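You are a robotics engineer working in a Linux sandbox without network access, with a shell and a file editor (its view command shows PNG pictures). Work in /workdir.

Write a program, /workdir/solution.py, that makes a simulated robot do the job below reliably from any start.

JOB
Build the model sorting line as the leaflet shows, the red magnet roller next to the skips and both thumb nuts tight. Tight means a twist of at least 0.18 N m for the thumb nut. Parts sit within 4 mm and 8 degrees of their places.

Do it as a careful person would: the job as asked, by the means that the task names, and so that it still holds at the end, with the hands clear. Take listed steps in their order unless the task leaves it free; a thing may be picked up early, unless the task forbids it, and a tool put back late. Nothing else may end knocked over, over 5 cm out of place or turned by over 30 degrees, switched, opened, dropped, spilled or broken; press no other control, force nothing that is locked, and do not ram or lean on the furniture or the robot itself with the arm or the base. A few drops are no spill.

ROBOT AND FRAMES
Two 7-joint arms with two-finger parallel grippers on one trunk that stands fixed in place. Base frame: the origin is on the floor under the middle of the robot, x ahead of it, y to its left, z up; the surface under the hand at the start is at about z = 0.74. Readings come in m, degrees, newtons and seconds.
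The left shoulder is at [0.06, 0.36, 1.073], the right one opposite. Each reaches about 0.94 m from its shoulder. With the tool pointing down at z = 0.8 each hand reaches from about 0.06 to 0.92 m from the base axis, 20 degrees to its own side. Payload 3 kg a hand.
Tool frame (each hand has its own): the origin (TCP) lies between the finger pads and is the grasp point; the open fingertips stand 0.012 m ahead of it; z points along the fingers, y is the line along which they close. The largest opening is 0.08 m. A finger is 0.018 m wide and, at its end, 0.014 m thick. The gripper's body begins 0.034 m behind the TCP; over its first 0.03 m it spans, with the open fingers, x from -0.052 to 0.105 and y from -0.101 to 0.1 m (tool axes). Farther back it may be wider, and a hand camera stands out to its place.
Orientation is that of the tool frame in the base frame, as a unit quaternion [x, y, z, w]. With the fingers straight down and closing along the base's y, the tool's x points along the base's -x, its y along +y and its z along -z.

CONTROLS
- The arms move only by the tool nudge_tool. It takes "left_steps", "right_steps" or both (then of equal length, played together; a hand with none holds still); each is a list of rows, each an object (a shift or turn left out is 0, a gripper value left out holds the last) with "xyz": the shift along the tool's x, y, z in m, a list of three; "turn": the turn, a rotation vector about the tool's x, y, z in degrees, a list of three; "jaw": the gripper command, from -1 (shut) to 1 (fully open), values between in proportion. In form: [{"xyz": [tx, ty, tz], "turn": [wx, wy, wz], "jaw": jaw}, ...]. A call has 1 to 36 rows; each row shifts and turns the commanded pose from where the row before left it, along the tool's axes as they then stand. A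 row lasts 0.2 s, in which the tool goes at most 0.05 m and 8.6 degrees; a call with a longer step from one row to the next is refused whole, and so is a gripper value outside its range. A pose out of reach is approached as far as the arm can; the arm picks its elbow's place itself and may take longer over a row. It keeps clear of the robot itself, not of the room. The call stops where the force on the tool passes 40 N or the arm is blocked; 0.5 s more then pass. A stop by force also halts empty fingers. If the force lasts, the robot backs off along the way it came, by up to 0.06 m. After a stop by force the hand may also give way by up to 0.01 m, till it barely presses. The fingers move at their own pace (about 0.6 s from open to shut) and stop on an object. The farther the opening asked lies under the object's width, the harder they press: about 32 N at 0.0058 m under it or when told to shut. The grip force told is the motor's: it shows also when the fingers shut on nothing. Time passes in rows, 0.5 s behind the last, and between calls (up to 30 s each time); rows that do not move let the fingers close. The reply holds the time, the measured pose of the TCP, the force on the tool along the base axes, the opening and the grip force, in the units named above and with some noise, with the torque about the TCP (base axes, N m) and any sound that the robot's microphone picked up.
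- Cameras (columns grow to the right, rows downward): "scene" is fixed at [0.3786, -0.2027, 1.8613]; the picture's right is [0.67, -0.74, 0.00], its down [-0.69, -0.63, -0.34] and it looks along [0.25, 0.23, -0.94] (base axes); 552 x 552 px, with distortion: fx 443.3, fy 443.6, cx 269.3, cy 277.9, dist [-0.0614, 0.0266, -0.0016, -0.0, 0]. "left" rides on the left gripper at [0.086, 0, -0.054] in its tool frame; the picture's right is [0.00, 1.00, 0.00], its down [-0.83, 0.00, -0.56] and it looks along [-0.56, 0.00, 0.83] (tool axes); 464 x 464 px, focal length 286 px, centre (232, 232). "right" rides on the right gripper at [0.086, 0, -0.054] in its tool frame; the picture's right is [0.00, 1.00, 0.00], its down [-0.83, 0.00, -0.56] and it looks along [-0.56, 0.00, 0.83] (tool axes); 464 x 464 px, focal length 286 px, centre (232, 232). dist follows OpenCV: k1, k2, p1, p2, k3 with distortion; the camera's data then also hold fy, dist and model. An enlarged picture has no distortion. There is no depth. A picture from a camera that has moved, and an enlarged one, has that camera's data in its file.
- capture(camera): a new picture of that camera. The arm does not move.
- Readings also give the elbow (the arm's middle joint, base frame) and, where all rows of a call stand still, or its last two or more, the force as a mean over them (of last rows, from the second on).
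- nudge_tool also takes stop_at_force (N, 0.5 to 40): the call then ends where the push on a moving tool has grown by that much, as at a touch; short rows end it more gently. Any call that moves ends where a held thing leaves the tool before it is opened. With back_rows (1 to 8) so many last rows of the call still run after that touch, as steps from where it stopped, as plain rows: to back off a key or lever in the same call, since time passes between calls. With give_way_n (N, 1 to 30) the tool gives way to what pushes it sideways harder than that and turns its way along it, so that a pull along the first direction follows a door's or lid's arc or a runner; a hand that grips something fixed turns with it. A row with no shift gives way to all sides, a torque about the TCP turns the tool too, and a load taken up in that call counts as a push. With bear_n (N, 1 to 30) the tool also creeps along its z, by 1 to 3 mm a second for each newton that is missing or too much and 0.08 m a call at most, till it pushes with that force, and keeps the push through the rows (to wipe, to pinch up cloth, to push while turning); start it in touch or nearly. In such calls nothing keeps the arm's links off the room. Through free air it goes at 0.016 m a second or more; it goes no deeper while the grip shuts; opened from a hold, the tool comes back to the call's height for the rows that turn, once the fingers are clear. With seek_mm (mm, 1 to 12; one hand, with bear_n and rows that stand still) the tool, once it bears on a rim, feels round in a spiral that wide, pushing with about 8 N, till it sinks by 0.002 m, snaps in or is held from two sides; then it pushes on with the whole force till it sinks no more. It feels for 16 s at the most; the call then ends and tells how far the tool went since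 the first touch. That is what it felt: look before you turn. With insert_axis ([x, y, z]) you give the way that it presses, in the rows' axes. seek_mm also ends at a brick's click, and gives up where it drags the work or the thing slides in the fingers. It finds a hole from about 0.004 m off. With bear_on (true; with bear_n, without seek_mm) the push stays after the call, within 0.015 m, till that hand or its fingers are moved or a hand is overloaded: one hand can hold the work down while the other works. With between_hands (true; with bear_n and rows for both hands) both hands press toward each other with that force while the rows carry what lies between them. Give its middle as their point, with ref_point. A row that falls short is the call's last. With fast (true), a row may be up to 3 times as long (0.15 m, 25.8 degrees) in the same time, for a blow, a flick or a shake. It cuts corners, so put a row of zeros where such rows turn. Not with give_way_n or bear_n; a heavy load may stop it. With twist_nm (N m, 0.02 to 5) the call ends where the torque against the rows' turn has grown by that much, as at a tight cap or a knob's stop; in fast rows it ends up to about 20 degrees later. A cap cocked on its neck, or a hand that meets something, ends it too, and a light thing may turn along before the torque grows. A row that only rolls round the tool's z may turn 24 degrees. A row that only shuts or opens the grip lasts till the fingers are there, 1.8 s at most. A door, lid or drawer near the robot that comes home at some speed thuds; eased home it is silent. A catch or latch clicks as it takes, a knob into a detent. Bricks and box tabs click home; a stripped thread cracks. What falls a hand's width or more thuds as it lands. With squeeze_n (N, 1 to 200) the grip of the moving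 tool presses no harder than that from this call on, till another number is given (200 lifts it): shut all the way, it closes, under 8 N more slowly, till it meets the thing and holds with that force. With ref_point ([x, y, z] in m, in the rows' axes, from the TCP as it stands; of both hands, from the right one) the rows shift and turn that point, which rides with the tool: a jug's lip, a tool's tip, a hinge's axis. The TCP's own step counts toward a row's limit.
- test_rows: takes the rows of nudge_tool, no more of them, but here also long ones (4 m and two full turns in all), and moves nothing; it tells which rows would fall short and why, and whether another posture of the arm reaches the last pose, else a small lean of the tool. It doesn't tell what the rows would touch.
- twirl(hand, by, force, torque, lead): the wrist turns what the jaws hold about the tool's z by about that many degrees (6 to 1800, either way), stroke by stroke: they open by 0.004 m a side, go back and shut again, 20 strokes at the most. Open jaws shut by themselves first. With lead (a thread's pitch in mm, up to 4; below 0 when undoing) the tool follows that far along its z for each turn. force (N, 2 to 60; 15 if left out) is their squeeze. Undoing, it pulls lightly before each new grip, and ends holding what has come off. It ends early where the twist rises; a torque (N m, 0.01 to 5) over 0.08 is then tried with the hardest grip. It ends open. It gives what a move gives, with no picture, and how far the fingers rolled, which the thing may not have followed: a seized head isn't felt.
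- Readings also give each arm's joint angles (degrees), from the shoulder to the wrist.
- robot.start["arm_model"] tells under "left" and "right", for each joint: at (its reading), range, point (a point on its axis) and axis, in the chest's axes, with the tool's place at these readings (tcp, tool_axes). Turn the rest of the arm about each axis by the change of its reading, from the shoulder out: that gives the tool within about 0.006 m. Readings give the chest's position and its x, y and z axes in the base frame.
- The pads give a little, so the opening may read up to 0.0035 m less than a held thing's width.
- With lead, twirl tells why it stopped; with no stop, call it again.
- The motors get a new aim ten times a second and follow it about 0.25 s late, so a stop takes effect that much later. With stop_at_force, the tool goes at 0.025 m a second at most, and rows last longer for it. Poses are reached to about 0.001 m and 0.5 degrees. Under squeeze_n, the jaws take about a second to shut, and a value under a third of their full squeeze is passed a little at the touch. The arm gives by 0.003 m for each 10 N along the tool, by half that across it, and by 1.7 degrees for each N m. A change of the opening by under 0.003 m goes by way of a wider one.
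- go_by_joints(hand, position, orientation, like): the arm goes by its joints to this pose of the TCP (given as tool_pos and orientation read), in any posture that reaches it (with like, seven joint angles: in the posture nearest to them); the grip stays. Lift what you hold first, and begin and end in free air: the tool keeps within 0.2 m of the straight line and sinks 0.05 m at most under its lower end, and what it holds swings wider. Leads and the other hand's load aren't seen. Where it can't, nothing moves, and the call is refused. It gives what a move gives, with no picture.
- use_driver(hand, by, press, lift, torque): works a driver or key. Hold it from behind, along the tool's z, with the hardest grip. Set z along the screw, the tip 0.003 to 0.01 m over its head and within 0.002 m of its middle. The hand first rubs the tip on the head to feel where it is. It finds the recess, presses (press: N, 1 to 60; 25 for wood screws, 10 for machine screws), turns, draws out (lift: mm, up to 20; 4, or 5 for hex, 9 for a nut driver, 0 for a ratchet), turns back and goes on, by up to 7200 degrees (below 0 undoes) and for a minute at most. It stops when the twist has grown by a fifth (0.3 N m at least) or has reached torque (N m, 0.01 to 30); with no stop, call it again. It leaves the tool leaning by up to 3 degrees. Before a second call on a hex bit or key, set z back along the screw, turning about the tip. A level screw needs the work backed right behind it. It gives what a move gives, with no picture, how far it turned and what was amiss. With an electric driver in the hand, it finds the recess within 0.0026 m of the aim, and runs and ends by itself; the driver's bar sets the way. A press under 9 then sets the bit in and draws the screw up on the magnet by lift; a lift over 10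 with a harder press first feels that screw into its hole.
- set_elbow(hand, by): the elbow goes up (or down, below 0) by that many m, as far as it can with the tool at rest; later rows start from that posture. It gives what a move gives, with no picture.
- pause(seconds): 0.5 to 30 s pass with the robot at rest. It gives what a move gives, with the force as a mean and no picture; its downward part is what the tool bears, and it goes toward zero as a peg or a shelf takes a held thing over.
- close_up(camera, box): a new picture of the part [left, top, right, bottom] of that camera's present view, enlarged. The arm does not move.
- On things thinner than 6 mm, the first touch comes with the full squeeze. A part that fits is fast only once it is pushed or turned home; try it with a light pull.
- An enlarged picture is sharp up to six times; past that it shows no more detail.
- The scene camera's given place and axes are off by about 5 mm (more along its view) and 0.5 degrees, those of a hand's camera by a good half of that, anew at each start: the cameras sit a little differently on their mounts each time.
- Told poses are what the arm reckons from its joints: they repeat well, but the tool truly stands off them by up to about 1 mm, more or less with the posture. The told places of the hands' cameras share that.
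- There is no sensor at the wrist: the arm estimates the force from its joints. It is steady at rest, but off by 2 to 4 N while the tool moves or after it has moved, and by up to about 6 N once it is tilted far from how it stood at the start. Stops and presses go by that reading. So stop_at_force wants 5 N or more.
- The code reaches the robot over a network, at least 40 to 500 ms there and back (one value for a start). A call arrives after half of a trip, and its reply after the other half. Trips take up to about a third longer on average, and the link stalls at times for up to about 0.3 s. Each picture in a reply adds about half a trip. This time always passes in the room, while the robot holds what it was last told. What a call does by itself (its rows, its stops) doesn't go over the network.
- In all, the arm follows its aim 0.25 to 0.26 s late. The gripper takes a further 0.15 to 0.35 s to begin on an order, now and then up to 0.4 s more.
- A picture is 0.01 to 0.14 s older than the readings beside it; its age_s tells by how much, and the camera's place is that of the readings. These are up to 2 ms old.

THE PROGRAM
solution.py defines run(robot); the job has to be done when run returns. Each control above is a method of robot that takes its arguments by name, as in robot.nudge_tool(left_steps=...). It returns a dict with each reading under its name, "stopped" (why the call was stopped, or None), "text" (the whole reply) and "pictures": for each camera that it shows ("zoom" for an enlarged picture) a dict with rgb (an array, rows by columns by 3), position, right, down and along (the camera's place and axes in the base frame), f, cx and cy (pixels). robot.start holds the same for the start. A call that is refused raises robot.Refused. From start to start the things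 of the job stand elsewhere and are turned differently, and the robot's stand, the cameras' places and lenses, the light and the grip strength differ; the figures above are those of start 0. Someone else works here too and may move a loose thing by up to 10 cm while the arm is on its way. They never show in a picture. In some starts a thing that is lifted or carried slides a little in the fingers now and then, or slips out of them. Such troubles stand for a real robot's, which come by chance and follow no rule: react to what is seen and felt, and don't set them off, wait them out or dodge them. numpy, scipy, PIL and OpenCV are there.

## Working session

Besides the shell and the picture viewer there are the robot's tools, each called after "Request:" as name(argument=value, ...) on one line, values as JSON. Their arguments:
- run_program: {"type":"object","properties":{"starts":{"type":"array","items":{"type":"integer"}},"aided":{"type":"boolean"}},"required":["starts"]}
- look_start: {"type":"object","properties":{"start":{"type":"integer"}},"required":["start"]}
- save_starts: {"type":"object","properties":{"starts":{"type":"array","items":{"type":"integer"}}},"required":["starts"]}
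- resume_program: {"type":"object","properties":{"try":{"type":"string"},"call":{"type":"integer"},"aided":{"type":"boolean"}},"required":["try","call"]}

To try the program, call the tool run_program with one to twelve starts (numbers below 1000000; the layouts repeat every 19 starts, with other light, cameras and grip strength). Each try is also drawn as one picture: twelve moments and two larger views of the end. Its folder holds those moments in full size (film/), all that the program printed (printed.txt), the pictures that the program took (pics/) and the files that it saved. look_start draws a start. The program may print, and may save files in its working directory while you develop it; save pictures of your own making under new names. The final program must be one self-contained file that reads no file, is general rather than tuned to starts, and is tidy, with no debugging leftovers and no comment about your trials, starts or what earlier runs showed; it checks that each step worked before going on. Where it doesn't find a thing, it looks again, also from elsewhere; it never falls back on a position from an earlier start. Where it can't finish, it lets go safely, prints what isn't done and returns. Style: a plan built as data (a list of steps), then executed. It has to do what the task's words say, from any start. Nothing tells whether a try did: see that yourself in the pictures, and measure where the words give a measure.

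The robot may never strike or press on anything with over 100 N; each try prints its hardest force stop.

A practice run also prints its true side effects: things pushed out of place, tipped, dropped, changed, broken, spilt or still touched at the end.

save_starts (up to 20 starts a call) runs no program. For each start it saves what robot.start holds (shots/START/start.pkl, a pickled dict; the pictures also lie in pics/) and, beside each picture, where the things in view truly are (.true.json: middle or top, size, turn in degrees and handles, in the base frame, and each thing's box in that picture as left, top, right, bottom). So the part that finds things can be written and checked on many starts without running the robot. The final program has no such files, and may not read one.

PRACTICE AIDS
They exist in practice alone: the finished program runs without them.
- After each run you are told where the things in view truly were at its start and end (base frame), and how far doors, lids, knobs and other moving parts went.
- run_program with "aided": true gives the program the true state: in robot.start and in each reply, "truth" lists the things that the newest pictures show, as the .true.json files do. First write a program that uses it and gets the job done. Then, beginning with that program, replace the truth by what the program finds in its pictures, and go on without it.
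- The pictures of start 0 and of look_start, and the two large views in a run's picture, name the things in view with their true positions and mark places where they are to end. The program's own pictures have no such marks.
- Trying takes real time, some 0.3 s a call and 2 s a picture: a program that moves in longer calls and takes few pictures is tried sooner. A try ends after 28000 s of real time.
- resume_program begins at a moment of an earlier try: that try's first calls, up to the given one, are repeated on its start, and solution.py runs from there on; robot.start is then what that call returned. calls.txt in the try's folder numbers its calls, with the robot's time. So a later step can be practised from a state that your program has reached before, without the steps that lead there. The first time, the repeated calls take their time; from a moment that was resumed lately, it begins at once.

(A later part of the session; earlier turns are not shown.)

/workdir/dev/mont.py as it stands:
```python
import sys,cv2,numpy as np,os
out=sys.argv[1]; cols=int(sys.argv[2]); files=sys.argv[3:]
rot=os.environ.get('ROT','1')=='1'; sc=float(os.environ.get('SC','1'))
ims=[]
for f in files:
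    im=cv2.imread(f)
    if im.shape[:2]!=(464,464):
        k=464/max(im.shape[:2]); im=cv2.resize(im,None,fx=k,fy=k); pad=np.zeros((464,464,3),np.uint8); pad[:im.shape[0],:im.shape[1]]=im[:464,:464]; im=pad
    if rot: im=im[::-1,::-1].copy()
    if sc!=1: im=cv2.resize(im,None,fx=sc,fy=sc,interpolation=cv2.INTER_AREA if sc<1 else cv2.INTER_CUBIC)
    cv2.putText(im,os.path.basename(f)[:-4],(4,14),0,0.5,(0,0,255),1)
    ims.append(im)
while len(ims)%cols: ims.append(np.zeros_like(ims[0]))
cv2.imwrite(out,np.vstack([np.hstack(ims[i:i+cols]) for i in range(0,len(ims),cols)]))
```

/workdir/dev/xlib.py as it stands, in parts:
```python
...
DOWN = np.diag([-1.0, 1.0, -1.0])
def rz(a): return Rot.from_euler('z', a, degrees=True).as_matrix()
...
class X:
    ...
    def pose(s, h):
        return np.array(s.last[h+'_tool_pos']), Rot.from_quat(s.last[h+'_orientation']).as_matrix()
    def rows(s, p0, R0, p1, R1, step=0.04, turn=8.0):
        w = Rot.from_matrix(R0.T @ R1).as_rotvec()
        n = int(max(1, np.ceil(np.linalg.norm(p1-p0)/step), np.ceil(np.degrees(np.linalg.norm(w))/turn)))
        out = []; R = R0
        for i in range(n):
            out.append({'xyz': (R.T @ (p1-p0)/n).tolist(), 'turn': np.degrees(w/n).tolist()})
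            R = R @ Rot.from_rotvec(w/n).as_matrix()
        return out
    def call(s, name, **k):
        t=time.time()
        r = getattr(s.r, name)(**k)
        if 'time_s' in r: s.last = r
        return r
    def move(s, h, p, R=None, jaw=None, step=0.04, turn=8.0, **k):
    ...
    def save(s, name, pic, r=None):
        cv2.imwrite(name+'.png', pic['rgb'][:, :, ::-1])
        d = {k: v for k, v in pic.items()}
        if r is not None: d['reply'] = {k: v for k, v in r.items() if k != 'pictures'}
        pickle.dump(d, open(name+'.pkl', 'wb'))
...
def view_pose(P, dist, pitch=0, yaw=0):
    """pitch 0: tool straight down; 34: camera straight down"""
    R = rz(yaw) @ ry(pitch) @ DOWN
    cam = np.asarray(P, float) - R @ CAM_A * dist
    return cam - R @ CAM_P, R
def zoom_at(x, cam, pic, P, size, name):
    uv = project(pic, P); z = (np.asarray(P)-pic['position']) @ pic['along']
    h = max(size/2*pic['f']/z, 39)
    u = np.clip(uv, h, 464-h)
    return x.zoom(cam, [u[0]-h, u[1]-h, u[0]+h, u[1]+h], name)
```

View /workdir/work/a.png

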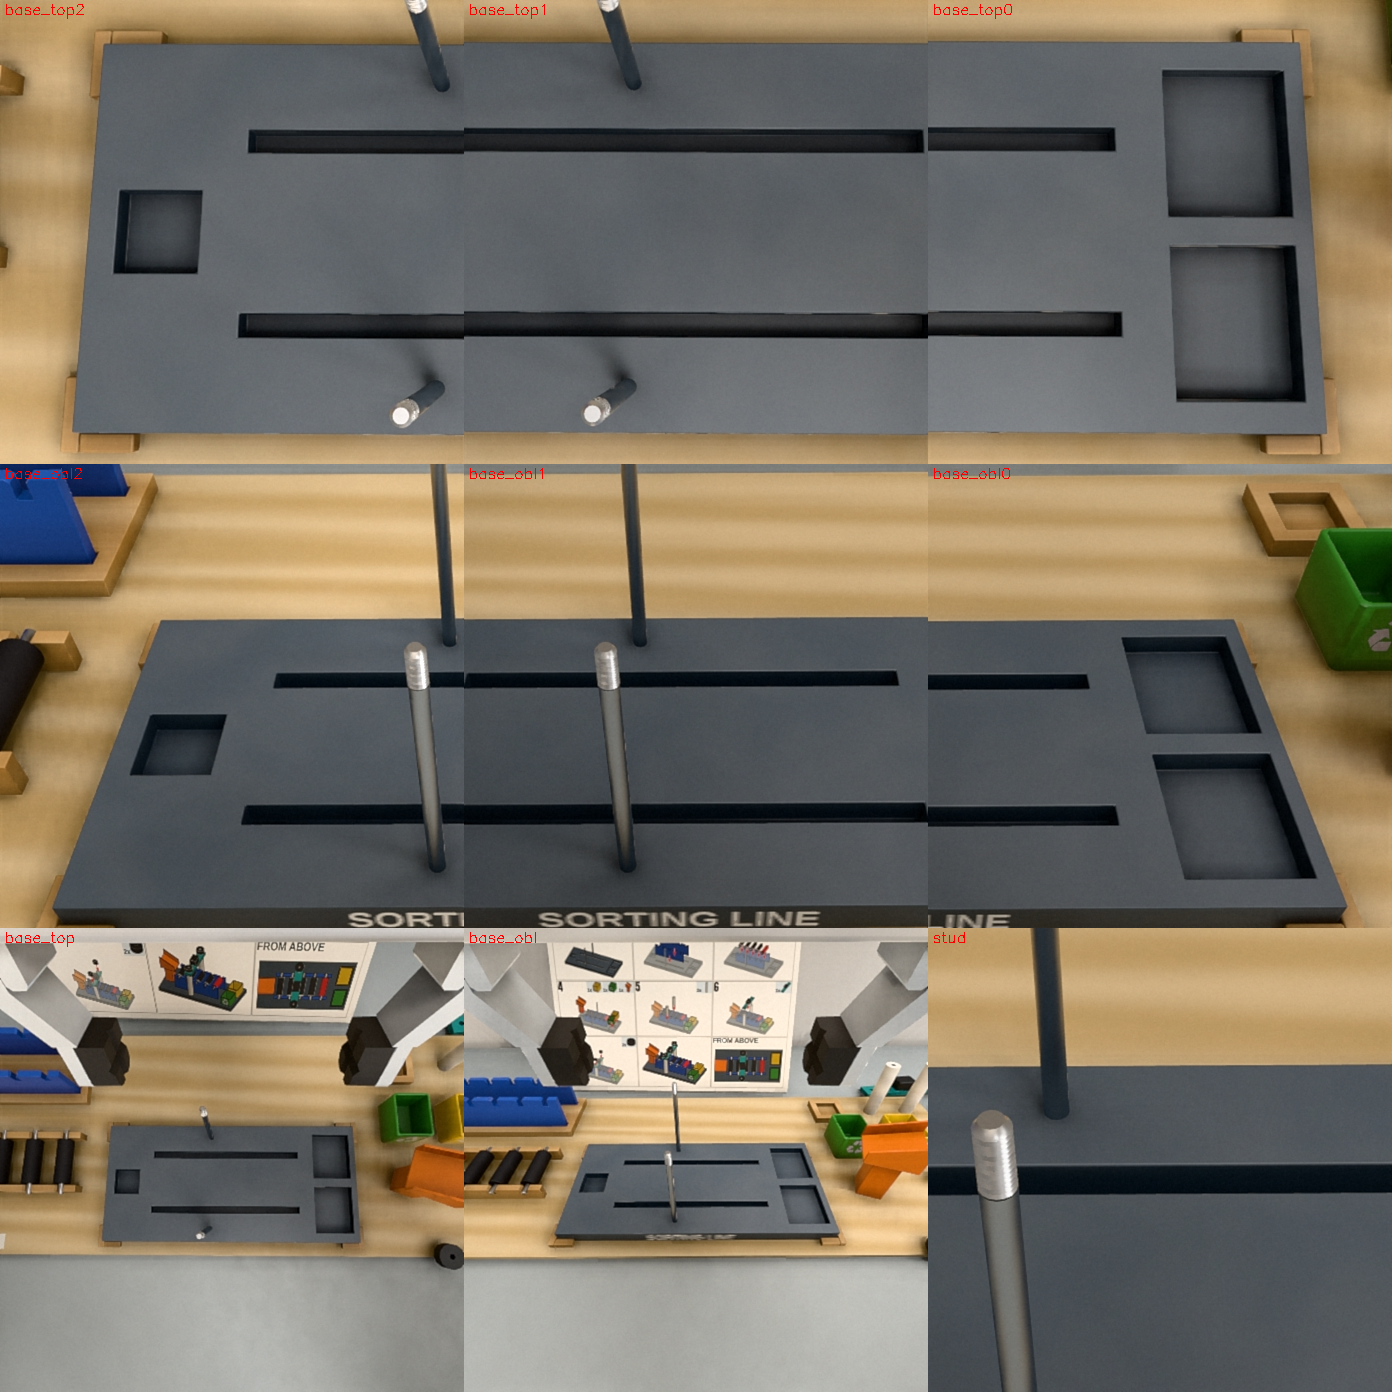

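View /workdir/work/b.png

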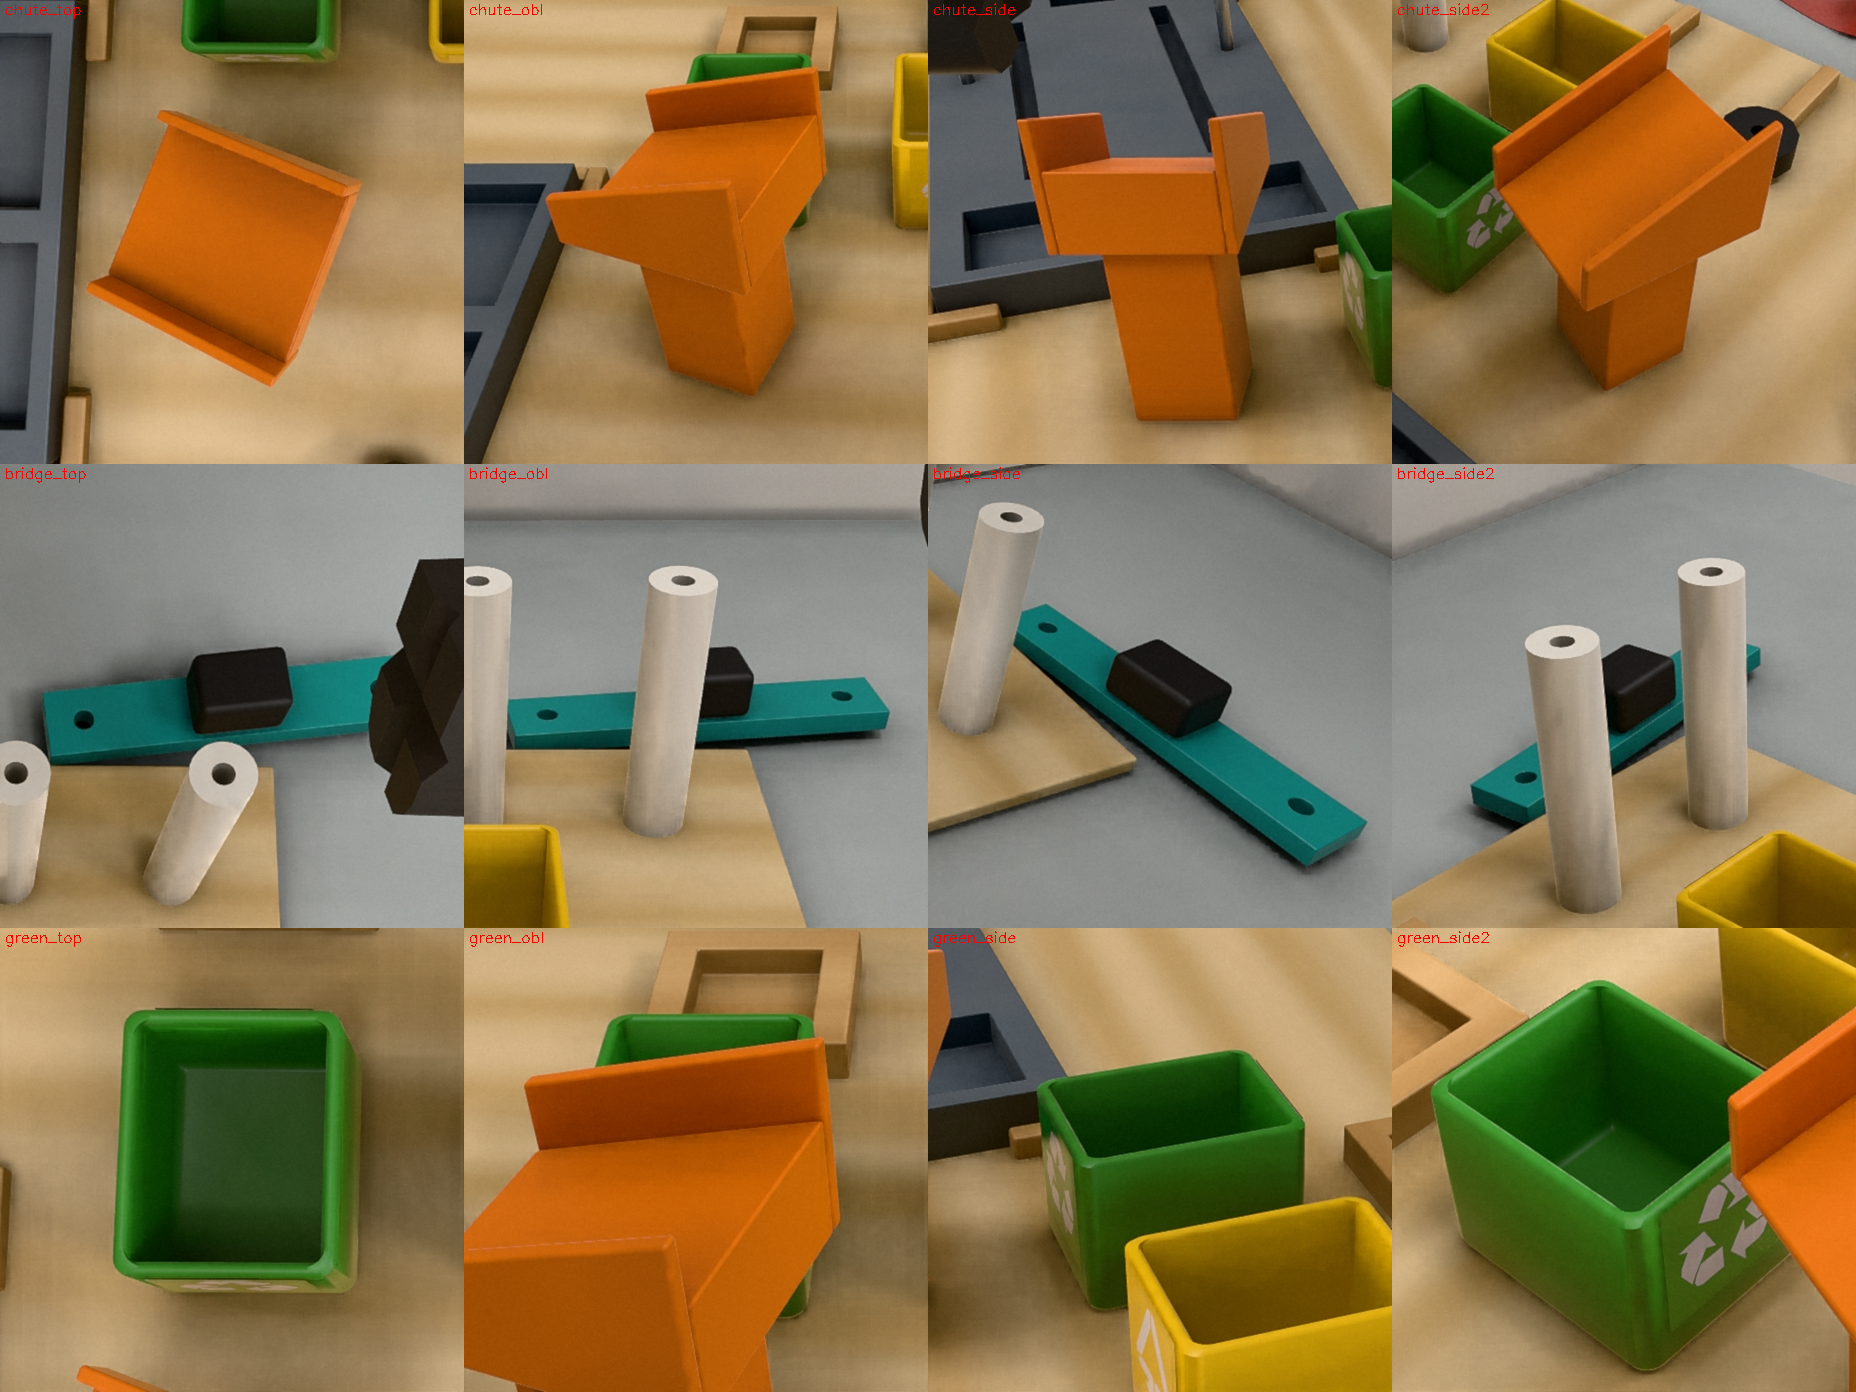

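```bash
cd /workdir/runs/004_start1 && python3 ../../dev/mont.py ../../work/b.png 4 frames2_{top,obl,side}.png nut_top.png frames1_{top,obl,side}.png nut_obl.png rollers_{top,obl,side}.png  yellow_top.png; python3 -c "
import pickle
for a in pickle.load(open('truth.pkl','rb')): print(a)" | head -5
```

```text
{'name': 'side frame', 'centre': [0.722, 0.375, 0.779], 'size': [0.18, 0.008, 0.056], 'yaw': -90.0, 'tilt': 0, 'foot_top_z': [0.751, 0.807]}
{'name': 'pillar', 'centre': [0.765, -0.21, 0.79], 'size': [0.02, 0.02, 0.085], 'yaw': -90.0, 'tilt': 0, 'foot_top_z': [0.748, 0.833]}
{'name': 'green skip', 'centre': [0.68, -0.135, 0.768], 'size': [0.044, 0.054, 0.04], 'yaw': -90.0, 'tilt': 0, 'foot_top_z': [0.748, 0.788]}
{'name': 'side frame', 'centre': [0.778, 0.375, 0.779], 'size': [0.18, 0.008, 0.056], 'yaw': -90.0, 'tilt': 0, 'foot_top_z': [0.751, 0.807]}
{'name': 'pillar', 'centre': [0.765, -0.27, 0.79], 'size': [0.02, 0.02, 0.085], 'yaw': -90.0, 'tilt': 0, 'foot_top_z': [0.748, 0.833]}
```

View /workdir/work/b.png

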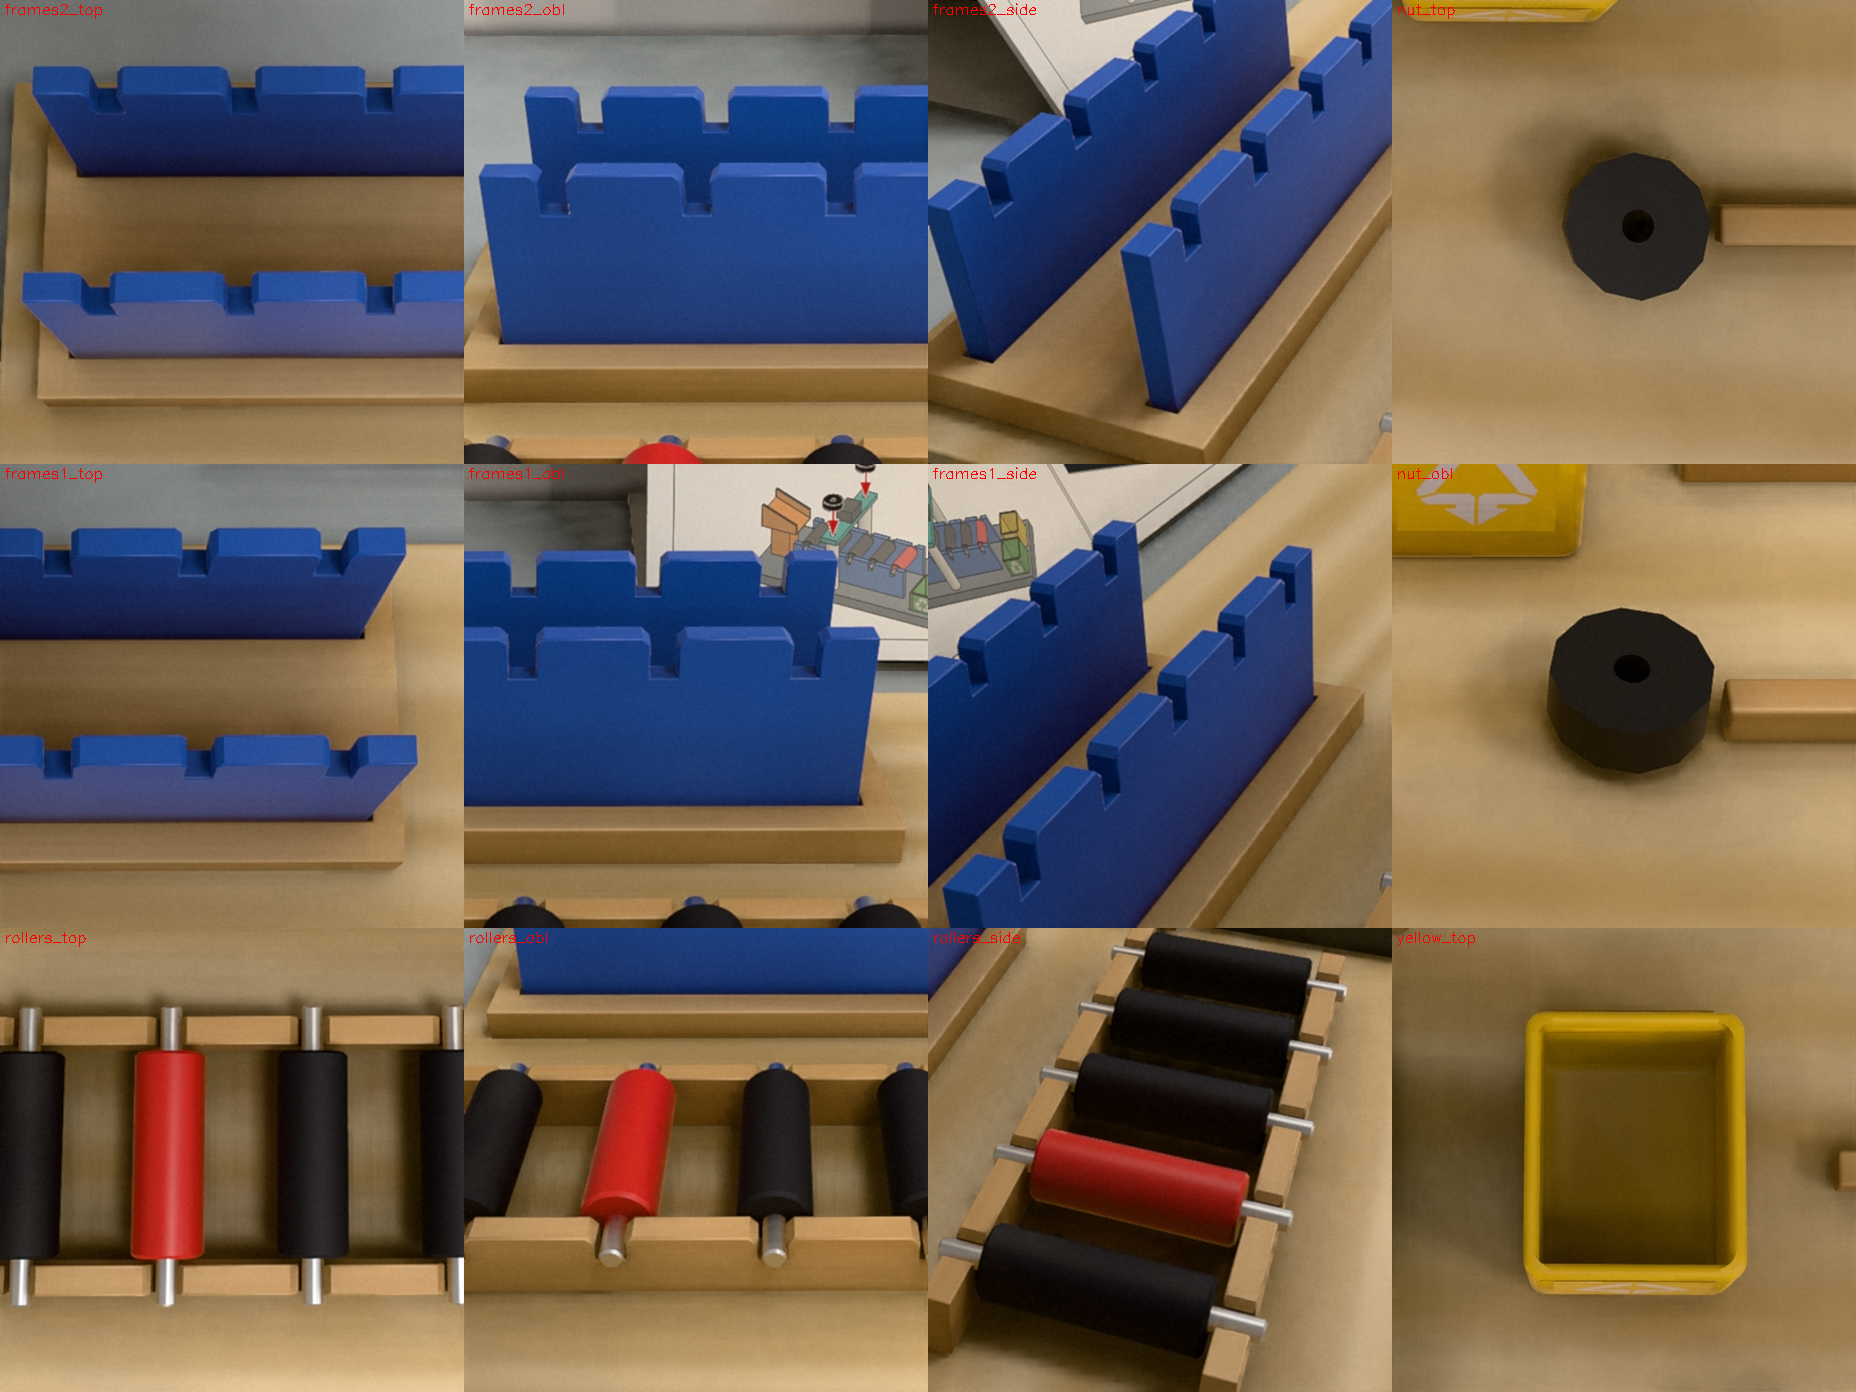

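```bash
cd /workdir && python3 - <<'E'
import pickle,numpy as np
from scipy.spatial.transform import Rotation as Rot
np.set_printoptions(precision=4,suppress=True,linewidth=200)
for s in range(0,19,2):
    d=pickle.load(open(f'shots/{s}/start.pkl','rb'))
    o=[]
    for h in ['left','right']:
        p=d['pictures'][h]; R=Rot.from_quat(d[h+'_orientation']).as_matrix()
        o+=[R.T@(p['position']-d[h+'_tool_pos']), R.T@p['along'], p['f'],p['cx'],p['cy'],p.get('dist'),p['rgb'].shape[0]]
    print(s,*o,d['pictures']['scene']['f'])
for n in ['base_top','base_top0','base_top1','base_obl','r_side','r_top']:
    p=pickle.load(open(f'runs/004_start1/{n}.pkl','rb')); r=p['reply']; R=Rot.from_quat(r['right_orientation']).as_matrix()
    print(n,R.T@(p['position']-r['right_tool_pos']),R.T@p['along'],R.T@p['right'],p['f'],p['cx'],p['cy'],p['age_s'])
print(r.keys())
E
```

```text
0 [ 0.0865 -0.0009 -0.0539] [-0.562  -0.0009  0.8271] 286.1 232.0 232.0 None 464 [ 0.085   0.0014 -0.0538] [-0.5624 -0.0019  0.8269] 286.1 232.0 232.0 None 464 443.3
2 [ 0.087   0.0008 -0.0542] [-0.5627  0.0007  0.8267] 286.1 232.0 232.0 None 464 [ 0.086  -0.0018 -0.0537] [-0.5624  0.0003  0.8269] 286.1 232.0 232.0 None 464 594.0
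4 [ 0.0862  0.001  -0.054 ] [-0.5618 -0.0007  0.8273] 286.1 232.0 232.0 None 464 [ 0.0869 -0.0012 -0.0538] [-0.5617 -0.0005  0.8274] 286.1 232.0 232.0 None 464 504.1
6 [ 0.0875 -0.0001 -0.0538] [-0.5628 -0.0012  0.8266] 286.1 232.0 232.0 None 464 [ 0.0841 -0.0001 -0.0536] [-0.5635 -0.0002  0.8261] 286.1 232.0 232.0 None 464 700.2
8 [ 0.0848  0.0006 -0.0537] [-0.5621 -0.0018  0.8271] 286.1 232.0 232.0 None 464 [ 0.0884 -0.0004 -0.0537] [-0.562  -0.0011  0.8271] 286.1 232.0 232.0 None 464 478.7
10 [ 0.0857 -0.0007 -0.0541] [-0.5608 -0.0001  0.8279] 286.1 232.0 232.0 None 464 [ 0.0867  0.0022 -0.0536] [-0.5616  0.0006  0.8273] 286.1 232.0 232.0 None 464 474.3
12 [ 0.0873 -0.0009 -0.054 ] [-0.5624  0.001   0.8269] 286.1 232.0 232.0 None 464 [ 0.0839  0.0004 -0.0536] [-0.562   0.0019  0.8272] 286.1 232.0 232.0 None 464 478.2
14 [ 0.0858  0.0009 -0.054 ] [-0.5615 -0.0008  0.8274] 286.1 232.0 232.0 None 464 [ 0.0873 -0.0014 -0.0537] [-0.5617 -0.0007  0.8273] 286.1 232.0 232.0 None 464 485.1
16 [ 0.0855  0.0007 -0.0541] [-0.5638  0.0007  0.8259] 286.1 232.0 232.0 None 464 [ 0.0877 -0.0009 -0.0538] [-0.5634  0.0001  0.8262] 286.1 232.0 232.0 None 464 666.7
18 [ 0.0853 -0.0008 -0.0538] [-0.5616 -0.0008  0.8275] 286.1 232.0 232.0 None 464 [ 0.0869  0.0022 -0.0536] [-0.5612  0.0003  0.8277] 286.1 232.0 232.0 None 464 558.5Traceback (most recent call last):
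  File "<stdin>", line 12, in <module>
KeyError: 'right_orientation'
```

```bash
cd /workdir && python3 - <<'E'
import pickle,numpy as np
from scipy.spatial.transform import Rotation as Rot
np.set_printoptions(precision=4,suppress=True,linewidth=200)
for n in ['base_top','base_top0','base_top1','base_obl','r_side','r_top']:
    p=pickle.load(open(f'runs/004_start1/{n}.pkl','rb')); r=p['reply']
    print(n,p['position'],p['along'],p['right'],p['f'],p['cx'],p['cy'],p.get('age_s'),list(r.keys()),r['text'][:300])
E
```

```text
base_top [0.5656 0.0782 1.1123] [ 0.173   0.0046 -0.9849] [-0.0053  1.      0.0038] 286.1 232.0 232.0 0.118 ['stopped', 'text', 'taken', 'truth'] taken
base_top0 [0.5655 0.0782 1.1123] [ 0.1734  0.0041 -0.9848] [-0.0052  1.      0.0033] 962.0 497.6 309.3 0.115 ['stopped', 'text', '3.36 times; it has an f, cx and cy of its own', 'truth'] 3.36 times; it has an f, cx and cy of its own
base_top1 [0.5655 0.0782 1.1122] [ 0.1735  0.004  -0.9848] [-0.0051  1.      0.0032] 962.0 225.3 307.7 0.114 ['stopped', 'text', '3.36 times; it has an f, cx and cy of its own', 'truth'] 3.36 times; it has an f, cx and cy of its own
base_obl [0.3724 0.0829 1.0367] [ 0.6949 -0.0016 -0.7191] [0.0047 1.     0.0023] 286.1 232.0 232.0 0.116 ['stopped', 'text', 'taken', 'truth'] taken
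r_side [ 0.5829 -0.4761  0.9706] [ 0.272   0.7641 -0.585 ] [-0.9411  0.3381  0.0042] 286.1 232.0 232.0 0.104 ['stopped', 'text', 'taken', 'truth'] taken
r_top [ 0.6247 -0.2003  1.1159] [ 0.162  -0.0015 -0.9867] [-0.0062  1.     -0.0025] 286.1 232.0 232.0 0.114 ['stopped', 'text', 'taken', 'truth'] taken
```

```bash
cd /workdir && cat > dev/x1.py <<'E'
def run(robot):
    x = X(robot)
    def settle(h, p, R):
        for k in range(3):
            r = x.call('pause', seconds=0.5); p2,R2 = x.pose(h)
            print('  settle', np.round((p2-p)*1e3,2), np.round(np.degrees(Rot.from_matrix(R2@R.T).as_rotvec()),2), r[h+'_wrist_force'])
    def cap(h, name):
        r = x.call('pause', seconds=0.5); pic = robot.capture(camera=h)['pictures'][h]; x.save(name, pic, r)
        p,R = x.pose(h); print('  cam in tool', name, np.round(R.T@(pic['position']-p),4), np.round(R.T@pic['along'],4))
        return pic
    def zoom(h, pic, P, size, name):
        z = zoom_at(x, h, pic, P, size, name); x.save(name, z, x.last)
    Pl = np.array([0.45, 0.15, 1.0])
    x.move('right', [0.42,-0.3,1.05], DOWN)
    x.move('left', Pl, DOWN); settle('left', Pl, DOWN)
    p,R = view_pose(Pl+[0,0,0.04], 0.42, -50, 90)
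    print(robot.test_rows(right_steps=x.rows(*x.pose('right'),p,R))['text'])
    x.move('right', p, R); settle('right', p, R)
    for yaw,jaw in [(0,1),(-90,1),(-90,-0.5),(90,-0.5)]:
        if yaw==90: x.move('left', Pl, DOWN)
        x.move('left', Pl, rz(yaw)@DOWN, jaw=jaw)
        pic = cap('right', f'g{yaw}_{jaw}')
        print(x.last['left_opening'], x.last['left_joint angles'])
        zoom('right', pic, Pl+[0,0,0.07], 0.28, f'gz{yaw}_{jaw}')
        zoom('right', pic, Pl+[0,0,0.02], 0.12, f'gzz{yaw}_{jaw}')
    x.move('left', [0.45,0.45,1.05], DOWN, jaw=1)
    B = np.array([0.6, 0.083, 0.762])
    for k,(d,pitch,yaw) in enumerate([(0.3,0,60),(0.28,15,0),(0.28,-15,0),(0.28,0,-45),(0.28,10,-100)]):
        x.move('right', *view_pose(B+[0,0,0.02], d, pitch, yaw))
        pic = cap('right', f'b{k}')
        for j,dy in enumerate([-0.1,0,0.1]):
            zoom('right', pic, B+[0,dy,0.0 if j!=1 else 0.04], 0.17, f'b{k}_{j}')
    x.move('right', [0.5,-0.3,1.0], DOWN)
    for tgt in ([0.91,-0.5,0.8],[0.85,-0.33,0.8],[0.6,0.3,0.8]):
        p0,R0 = x.pose('right')
        print(robot.test_rows(right_steps=[{'xyz': (R0.T@(np.array(tgt)-p0)).tolist()}]))
    print(robot.test_rows(right_steps=[{'turn':[0,0,170]}])['text'])
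    # small steps
    for d in [0.0005,0.0005,-0.0005,-0.0002,0.0002,0.002,0,0]:
        p0,R0 = x.pose('right')
        r = x.call('nudge_tool', right_steps=[{'xyz':[d,0,0]},{}]); p1,R1 = x.pose('right')
        print(d, np.round((p1-p0)*1e3,2), p1, r['time_s'])
E
cat dev/xlib.py dev/x1.py > solution.py
```

```text
(no output)
```

Request:
run_program(starts=[1])

```text
start 1: the program ran to its end; ended at 69 s after 75 calls; force stops 0; side effects: none; picture: runs/005_start1/film.png
truly, at the start (base frame, m): side frame middle [0.722, 0.375, 0.779], turned -90.0 degrees; pillar middle [0.765, -0.21, 0.79], turned -90.0 degrees; green skip middle [0.68, -0.135, 0.768], turned -90.0 degrees; side frame middle [0.778, 0.375, 0.779], turned -90.0 degrees; pillar middle [0.765, -0.27, 0.79], turned -90.0 degrees; yellow skip middle [0.68, -0.21, 0.768], turned -90.0 degrees; roller middle [0.625, 0.454, 0.762], turned -90.0 degrees; roller middle [0.625, 0.374, 0.762], turned -90.0 degrees; roller middle [0.625, 0.334, 0.762], turned -90.0 degrees; roller middle [0.625, 0.294, 0.762], turned -90.0 degrees; magnet roller middle [0.625, 0.414, 0.762], turned -90.0 degrees; feed chute middle [0.602, -0.136, 0.798], turned 70.0 degrees; camera bridge middle [0.832, -0.294, 0.755], turned -173.0 degrees; thumb nut middle [0.513, -0.178, 0.756], turned -88.0 degrees; thumb nut middle [0.61, -0.237, 0.756], turned 32.0 degrees; sorting line base middle [0.6, 0.083, 0.809], turned -90.0 degrees
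truly, at the end (base frame, m): side frame middle [0.722, 0.375, 0.779], turned -90.0 degrees; pillar middle [0.765, -0.21, 0.79], turned -90.0 degrees; green skip middle [0.68, -0.135, 0.768], turned -90.0 degrees; side frame middle [0.778, 0.375, 0.779], turned -90.0 degrees; pillar middle [0.765, -0.27, 0.79], turned -90.0 degrees; yellow skip middle [0.68, -0.21, 0.768], turned -90.0 degrees; roller middle [0.625, 0.454, 0.762], turned -90.0 degrees; roller middle [0.625, 0.374, 0.762], turned -90.0 degrees; roller middle [0.625, 0.334, 0.762], turned -90.0 degrees; roller middle [0.625, 0.294, 0.762], turned -90.0 degrees; magnet roller middle [0.625, 0.414, 0.762], turned -90.0 degrees; feed chute middle [0.602, -0.136, 0.798], turned 70.0 degrees; camera bridge middle [0.832, -0.294, 0.755], turned -173.0 degrees; thumb nut middle [0.513, -0.178, 0.756], turned -88.0 degrees; thumb nut middle [0.61, -0.237, 0.756], turned 32.0 degrees; red napkin middle [0.634, -0.45, 0.752], its own corners [[0.665, -0.477, 0.741], [0.621, -0.524, 0.761], [0.582, -0.486, 0.752], [0.709, -0.37, 0.741]], 33% lying open
.   0.23 0.  ] F [2.0, 0.9, 0.1] t 35.6 []
move right [0.5586 0.0114 0.9761] err mm [-0.14 -0.86  0.53] deg [-0.16  0.04  0.1 ] F [0.6, -0.3, 0.1] t 38.6 []
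  cam in tool b0 [ 0.0862 -0.0017 -0.0535] [-0.5631  0.0015  0.8263]
move right [0.5769 0.083  0.972 ] err mm [-0.41  1.2  -0.98] deg [-0.1  -0.07  0.13] F [-0.8, 1.8, -0.7] t 43.7 []
  cam in tool b1 [ 0.0845 -0.0009 -0.054 ] [-5.628e-01  6.000e-04  8.266e-01]
move right [0.485 0.083 0.935] err mm [0.29 0.   0.22] deg [ 0.23 -0.06  0.03] F [2.0, -2.0, 1.1] t 47.3 []
  cam in tool b2 [ 0.0851 -0.001  -0.0532] [-0.5632  0.0012  0.8263]
move right [0.5495 0.1335 0.9595] err mm [-1.16 -0.14 -0.73] deg [-0.32  0.13 -0.13] F [0.6, 1.1, 0.1] t 51.2 []
  cam in tool b3 [ 0.0845  0.0004 -0.0537] [-0.5632  0.0009  0.8262]
move right [0.6069 0.122  0.9692] err mm [-0.17  0.04  0.45] deg [ 0.27  0.05 -0.17] F [0.0, 0.0, 0.3] t 55.2 []
  cam in tool b4 [ 0.0857  0.0015 -0.0538] [-0.5617  0.0011  0.8273]
move right [ 0.5 -0.3  1. ] err mm [-0.9  0.4  0.3] deg [ 0.23 -0.11  0.34] F [1.2, -0.2, 0.1] t 60.5 []
{'stopped': None, 'text': 'right hand would fall short: row 1 (row 1: joint 1 at its end (1 is at the shoulder); short by 0.062 m and 0.0 degrees; no clear posture reaches the last pose from here)', 'right hand would fall short': 'row 1 (row 1: joint 1 at its end (1 is at the shoulder); short by 0.062 m and 0.0 degrees; no clear posture reaches the last pose from here)', 'pictures': {}}
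{'stopped': None, 'text': 'every row is in reach', 'every row is in reach': '', 'pictures': {}}
{'stopped': None, 'text': 'right hand would fall short: row 1 (row 1: the arm is stretched; short by 0.059 m and 0.0 degrees; no clear posture reaches the last pose from here)', 'right hand would fall short': 'row 1 (row 1: the arm is stretched; short by 0.059 m and 0.0 degrees; no clear posture reaches the last pose from here)', 'pictures': {}}
right hand would fall short: row 1 (row 1: joint 2, 7 at its end (1 is at the shoulder); short by 0.001 m and 6.0 degrees; another posture of the arm reaches the last pose)
0.0005 [-0.1 -0.2  0.1] [ 0.499  -0.2998  1.0004] 62.1
0.0005 [-1.1  0.3  0. ] [ 0.4979 -0.2995  1.0004] 63.2
-0.0005 [ 0.9 -0.2  0.1] [ 0.4988 -0.2997  1.0005] 64.2
-0.0002 [ 0.  -0.1  0. ] [ 0.4988 -0.2998  1.0005] 65.3
0.0002 [ 0.   0.  -0.1] [ 0.4988 -0.2998  1.0004] 66.3
0.002 [-2.1 -0.4  0. ] [ 0.4967 -0.3002  1.0004] 67.3
0 [ 0.1 -0.1  0. ] [ 0.4968 -0.3003  1.0004] 68.4
0 [0.  0.  0.1] [ 0.4968 -0.3003  1.0005] 69.4
```

```bash
cd /workdir/runs/005_start1 && head -32 printed.txt; python3 ../../dev/mont.py ../../work/b.png 4 gz0_1.png gz-90_1.png gz-90_-0.5.png gz90_-0.5.png gzz0_1.png gzz-90_1.png gzz-90_-0.5.png gzz90_-0.5.png
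```

```text
move right [ 0.42 -0.3   1.05] err mm [ 0.  -0.4  0. ] deg [ 0.23 -0.11  0.11] F [-1.1, 0.5, 0.5] t 2.0 []
move left [0.45 0.15 1.  ] err mm [-0.5 -0.4  0.6] deg [0.11 0.   0.11] F [-2.2, 0.5, 1.2] t 3.9 []
  settle [ 0.3 -0.4 -0.1] [0. 0. 0.] [-1.7, 0.0, 0.4]
  settle [ 0.3 -0.4 -0.1] [0. 0. 0.] [-1.7, 0.0, 0.3]
  settle [ 0.3 -0.4 -0.1] [0. 0. 0.] [-1.6, 0.0, 0.2]
every row is in reach
move right [ 0.45   -0.1712  1.1135] err mm [-0.6   1.23 -0.56] deg [0.01 0.15 0.07] F [-0.3, -0.2, -1.1] t 10.6 []
  settle [0.3  0.83 0.04] [ 0.23  0.22 -0.08] [0.6, -0.1, -1.0]
  settle [0.3  0.83 0.04] [ 0.23  0.22 -0.08] [0.6, 0.0, -1.3]
  settle [0.3  0.83 0.04] [ 0.23  0.22 -0.08] [0.7, -0.4, -0.6]
move left [0.45 0.15 1.  ] err mm [ 0.  -0.1  0. ] deg [0.   0.   0.11] F [0.2, -2.5, 0.2] t 14.9 []
  cam in tool g0_1 [ 0.0869 -0.0019 -0.0548] [-5.621e-01  3.000e-04  8.271e-01]
0.08 [10.9, -13.0, 17.3, 143.9, 5.1, 48.7, 24.5]
move left [0.45 0.15 1.  ] err mm [-0.1 -0.2 -0.3] deg [ 0.08  0.08 -0.49] F [-0.5, -1.4, 0.8] t 19.8 []
  cam in tool g-90_1 [ 0.0869 -0.0019 -0.0548] [-5.621e-01 -1.000e-04  8.271e-01]
0.08 [20.6, -12.4, 7.7, 143.8, 2.2, 48.7, -63.6]
move left [0.45 0.15 1.  ] err mm [0.1 0.1 0.4] deg [ 0.   -0.16 -0.32] F [0.7, -0.7, 0.1] t 22.9 []
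  cam in tool g-90_-0.5 [ 0.087  -0.0019 -0.0548] [-5.620e-01 -1.000e-04  8.272e-01]
0.0201 [20.6, -12.7, 7.7, 144.0, 2.1, 48.4, -63.6]
move left [0.45 0.15 1.  ] err mm [0.1 0.4 0.5] deg [-0.23  0.11  0.46] F [0.9, 0.5, 0.4] t 27.8 []
move left [0.45 0.15 1.  ] err mm [0.1 0.4 0.1] deg [0. 0. 0.] F [0.4, -0.4, 1.1] t 30.8 []
  cam in tool g90_-0.5 [ 0.0869 -0.0019 -0.0548] [-0.5621 -0.      0.8271]
0.0201 [0.8, -14.0, 27.3, 143.8, 8.4, 49.0, 111.6]
move left [0.45 0.45 1.05] err mm [-1.   0.   1.4] deg [0.   0.23 0.  ] F [2.0, 0.9, 0.1] t 35.6 []
move right [0.5586 0.0114 0.9761] err mm [-0.14 -0.86  0.53] deg [-0.16  0.04  0.1 ] F [0.6, -0.3, 0.1] t 38.6 []
  cam in tool b0 [ 0.0862 -0.0017 -0.0535] [-0.5631  0.0015  0.8263]
move right [0.5769 0.083  0.972 ] err mm [-0.41  1.2  -0.98] deg [-0.1  -0.07  0.13] F [-0.8, 1.8, -0.7] t 43.7 []
  cam in tool b1 [ 0.0845 -0.0009 -0.054 ] [-5.628e-01  6.000e-04  8.266e-01]
move right [0.485 0.083 0.935] err mm [0.29 0.   0.22] deg [ 0.23 -0.06  0.03] F [2.0, -2.0, 1.1] t 47.3 []
  cam in tool b2 [ 0.0851 -0.001  -0.0532] [-0.5632  0.0012  0.8263]
move right [0.5495 0.1335 0.9595] err mm [-1.16 -0.14 -0.73] deg [-0.32  0.13 -0.13] F [0.6, 1.1, 0.1] t 51.2 []
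  cam in tool b3 [ 0.0845  0.0004 -0.0537] [-0.5632  0.0009  0.8262]
```

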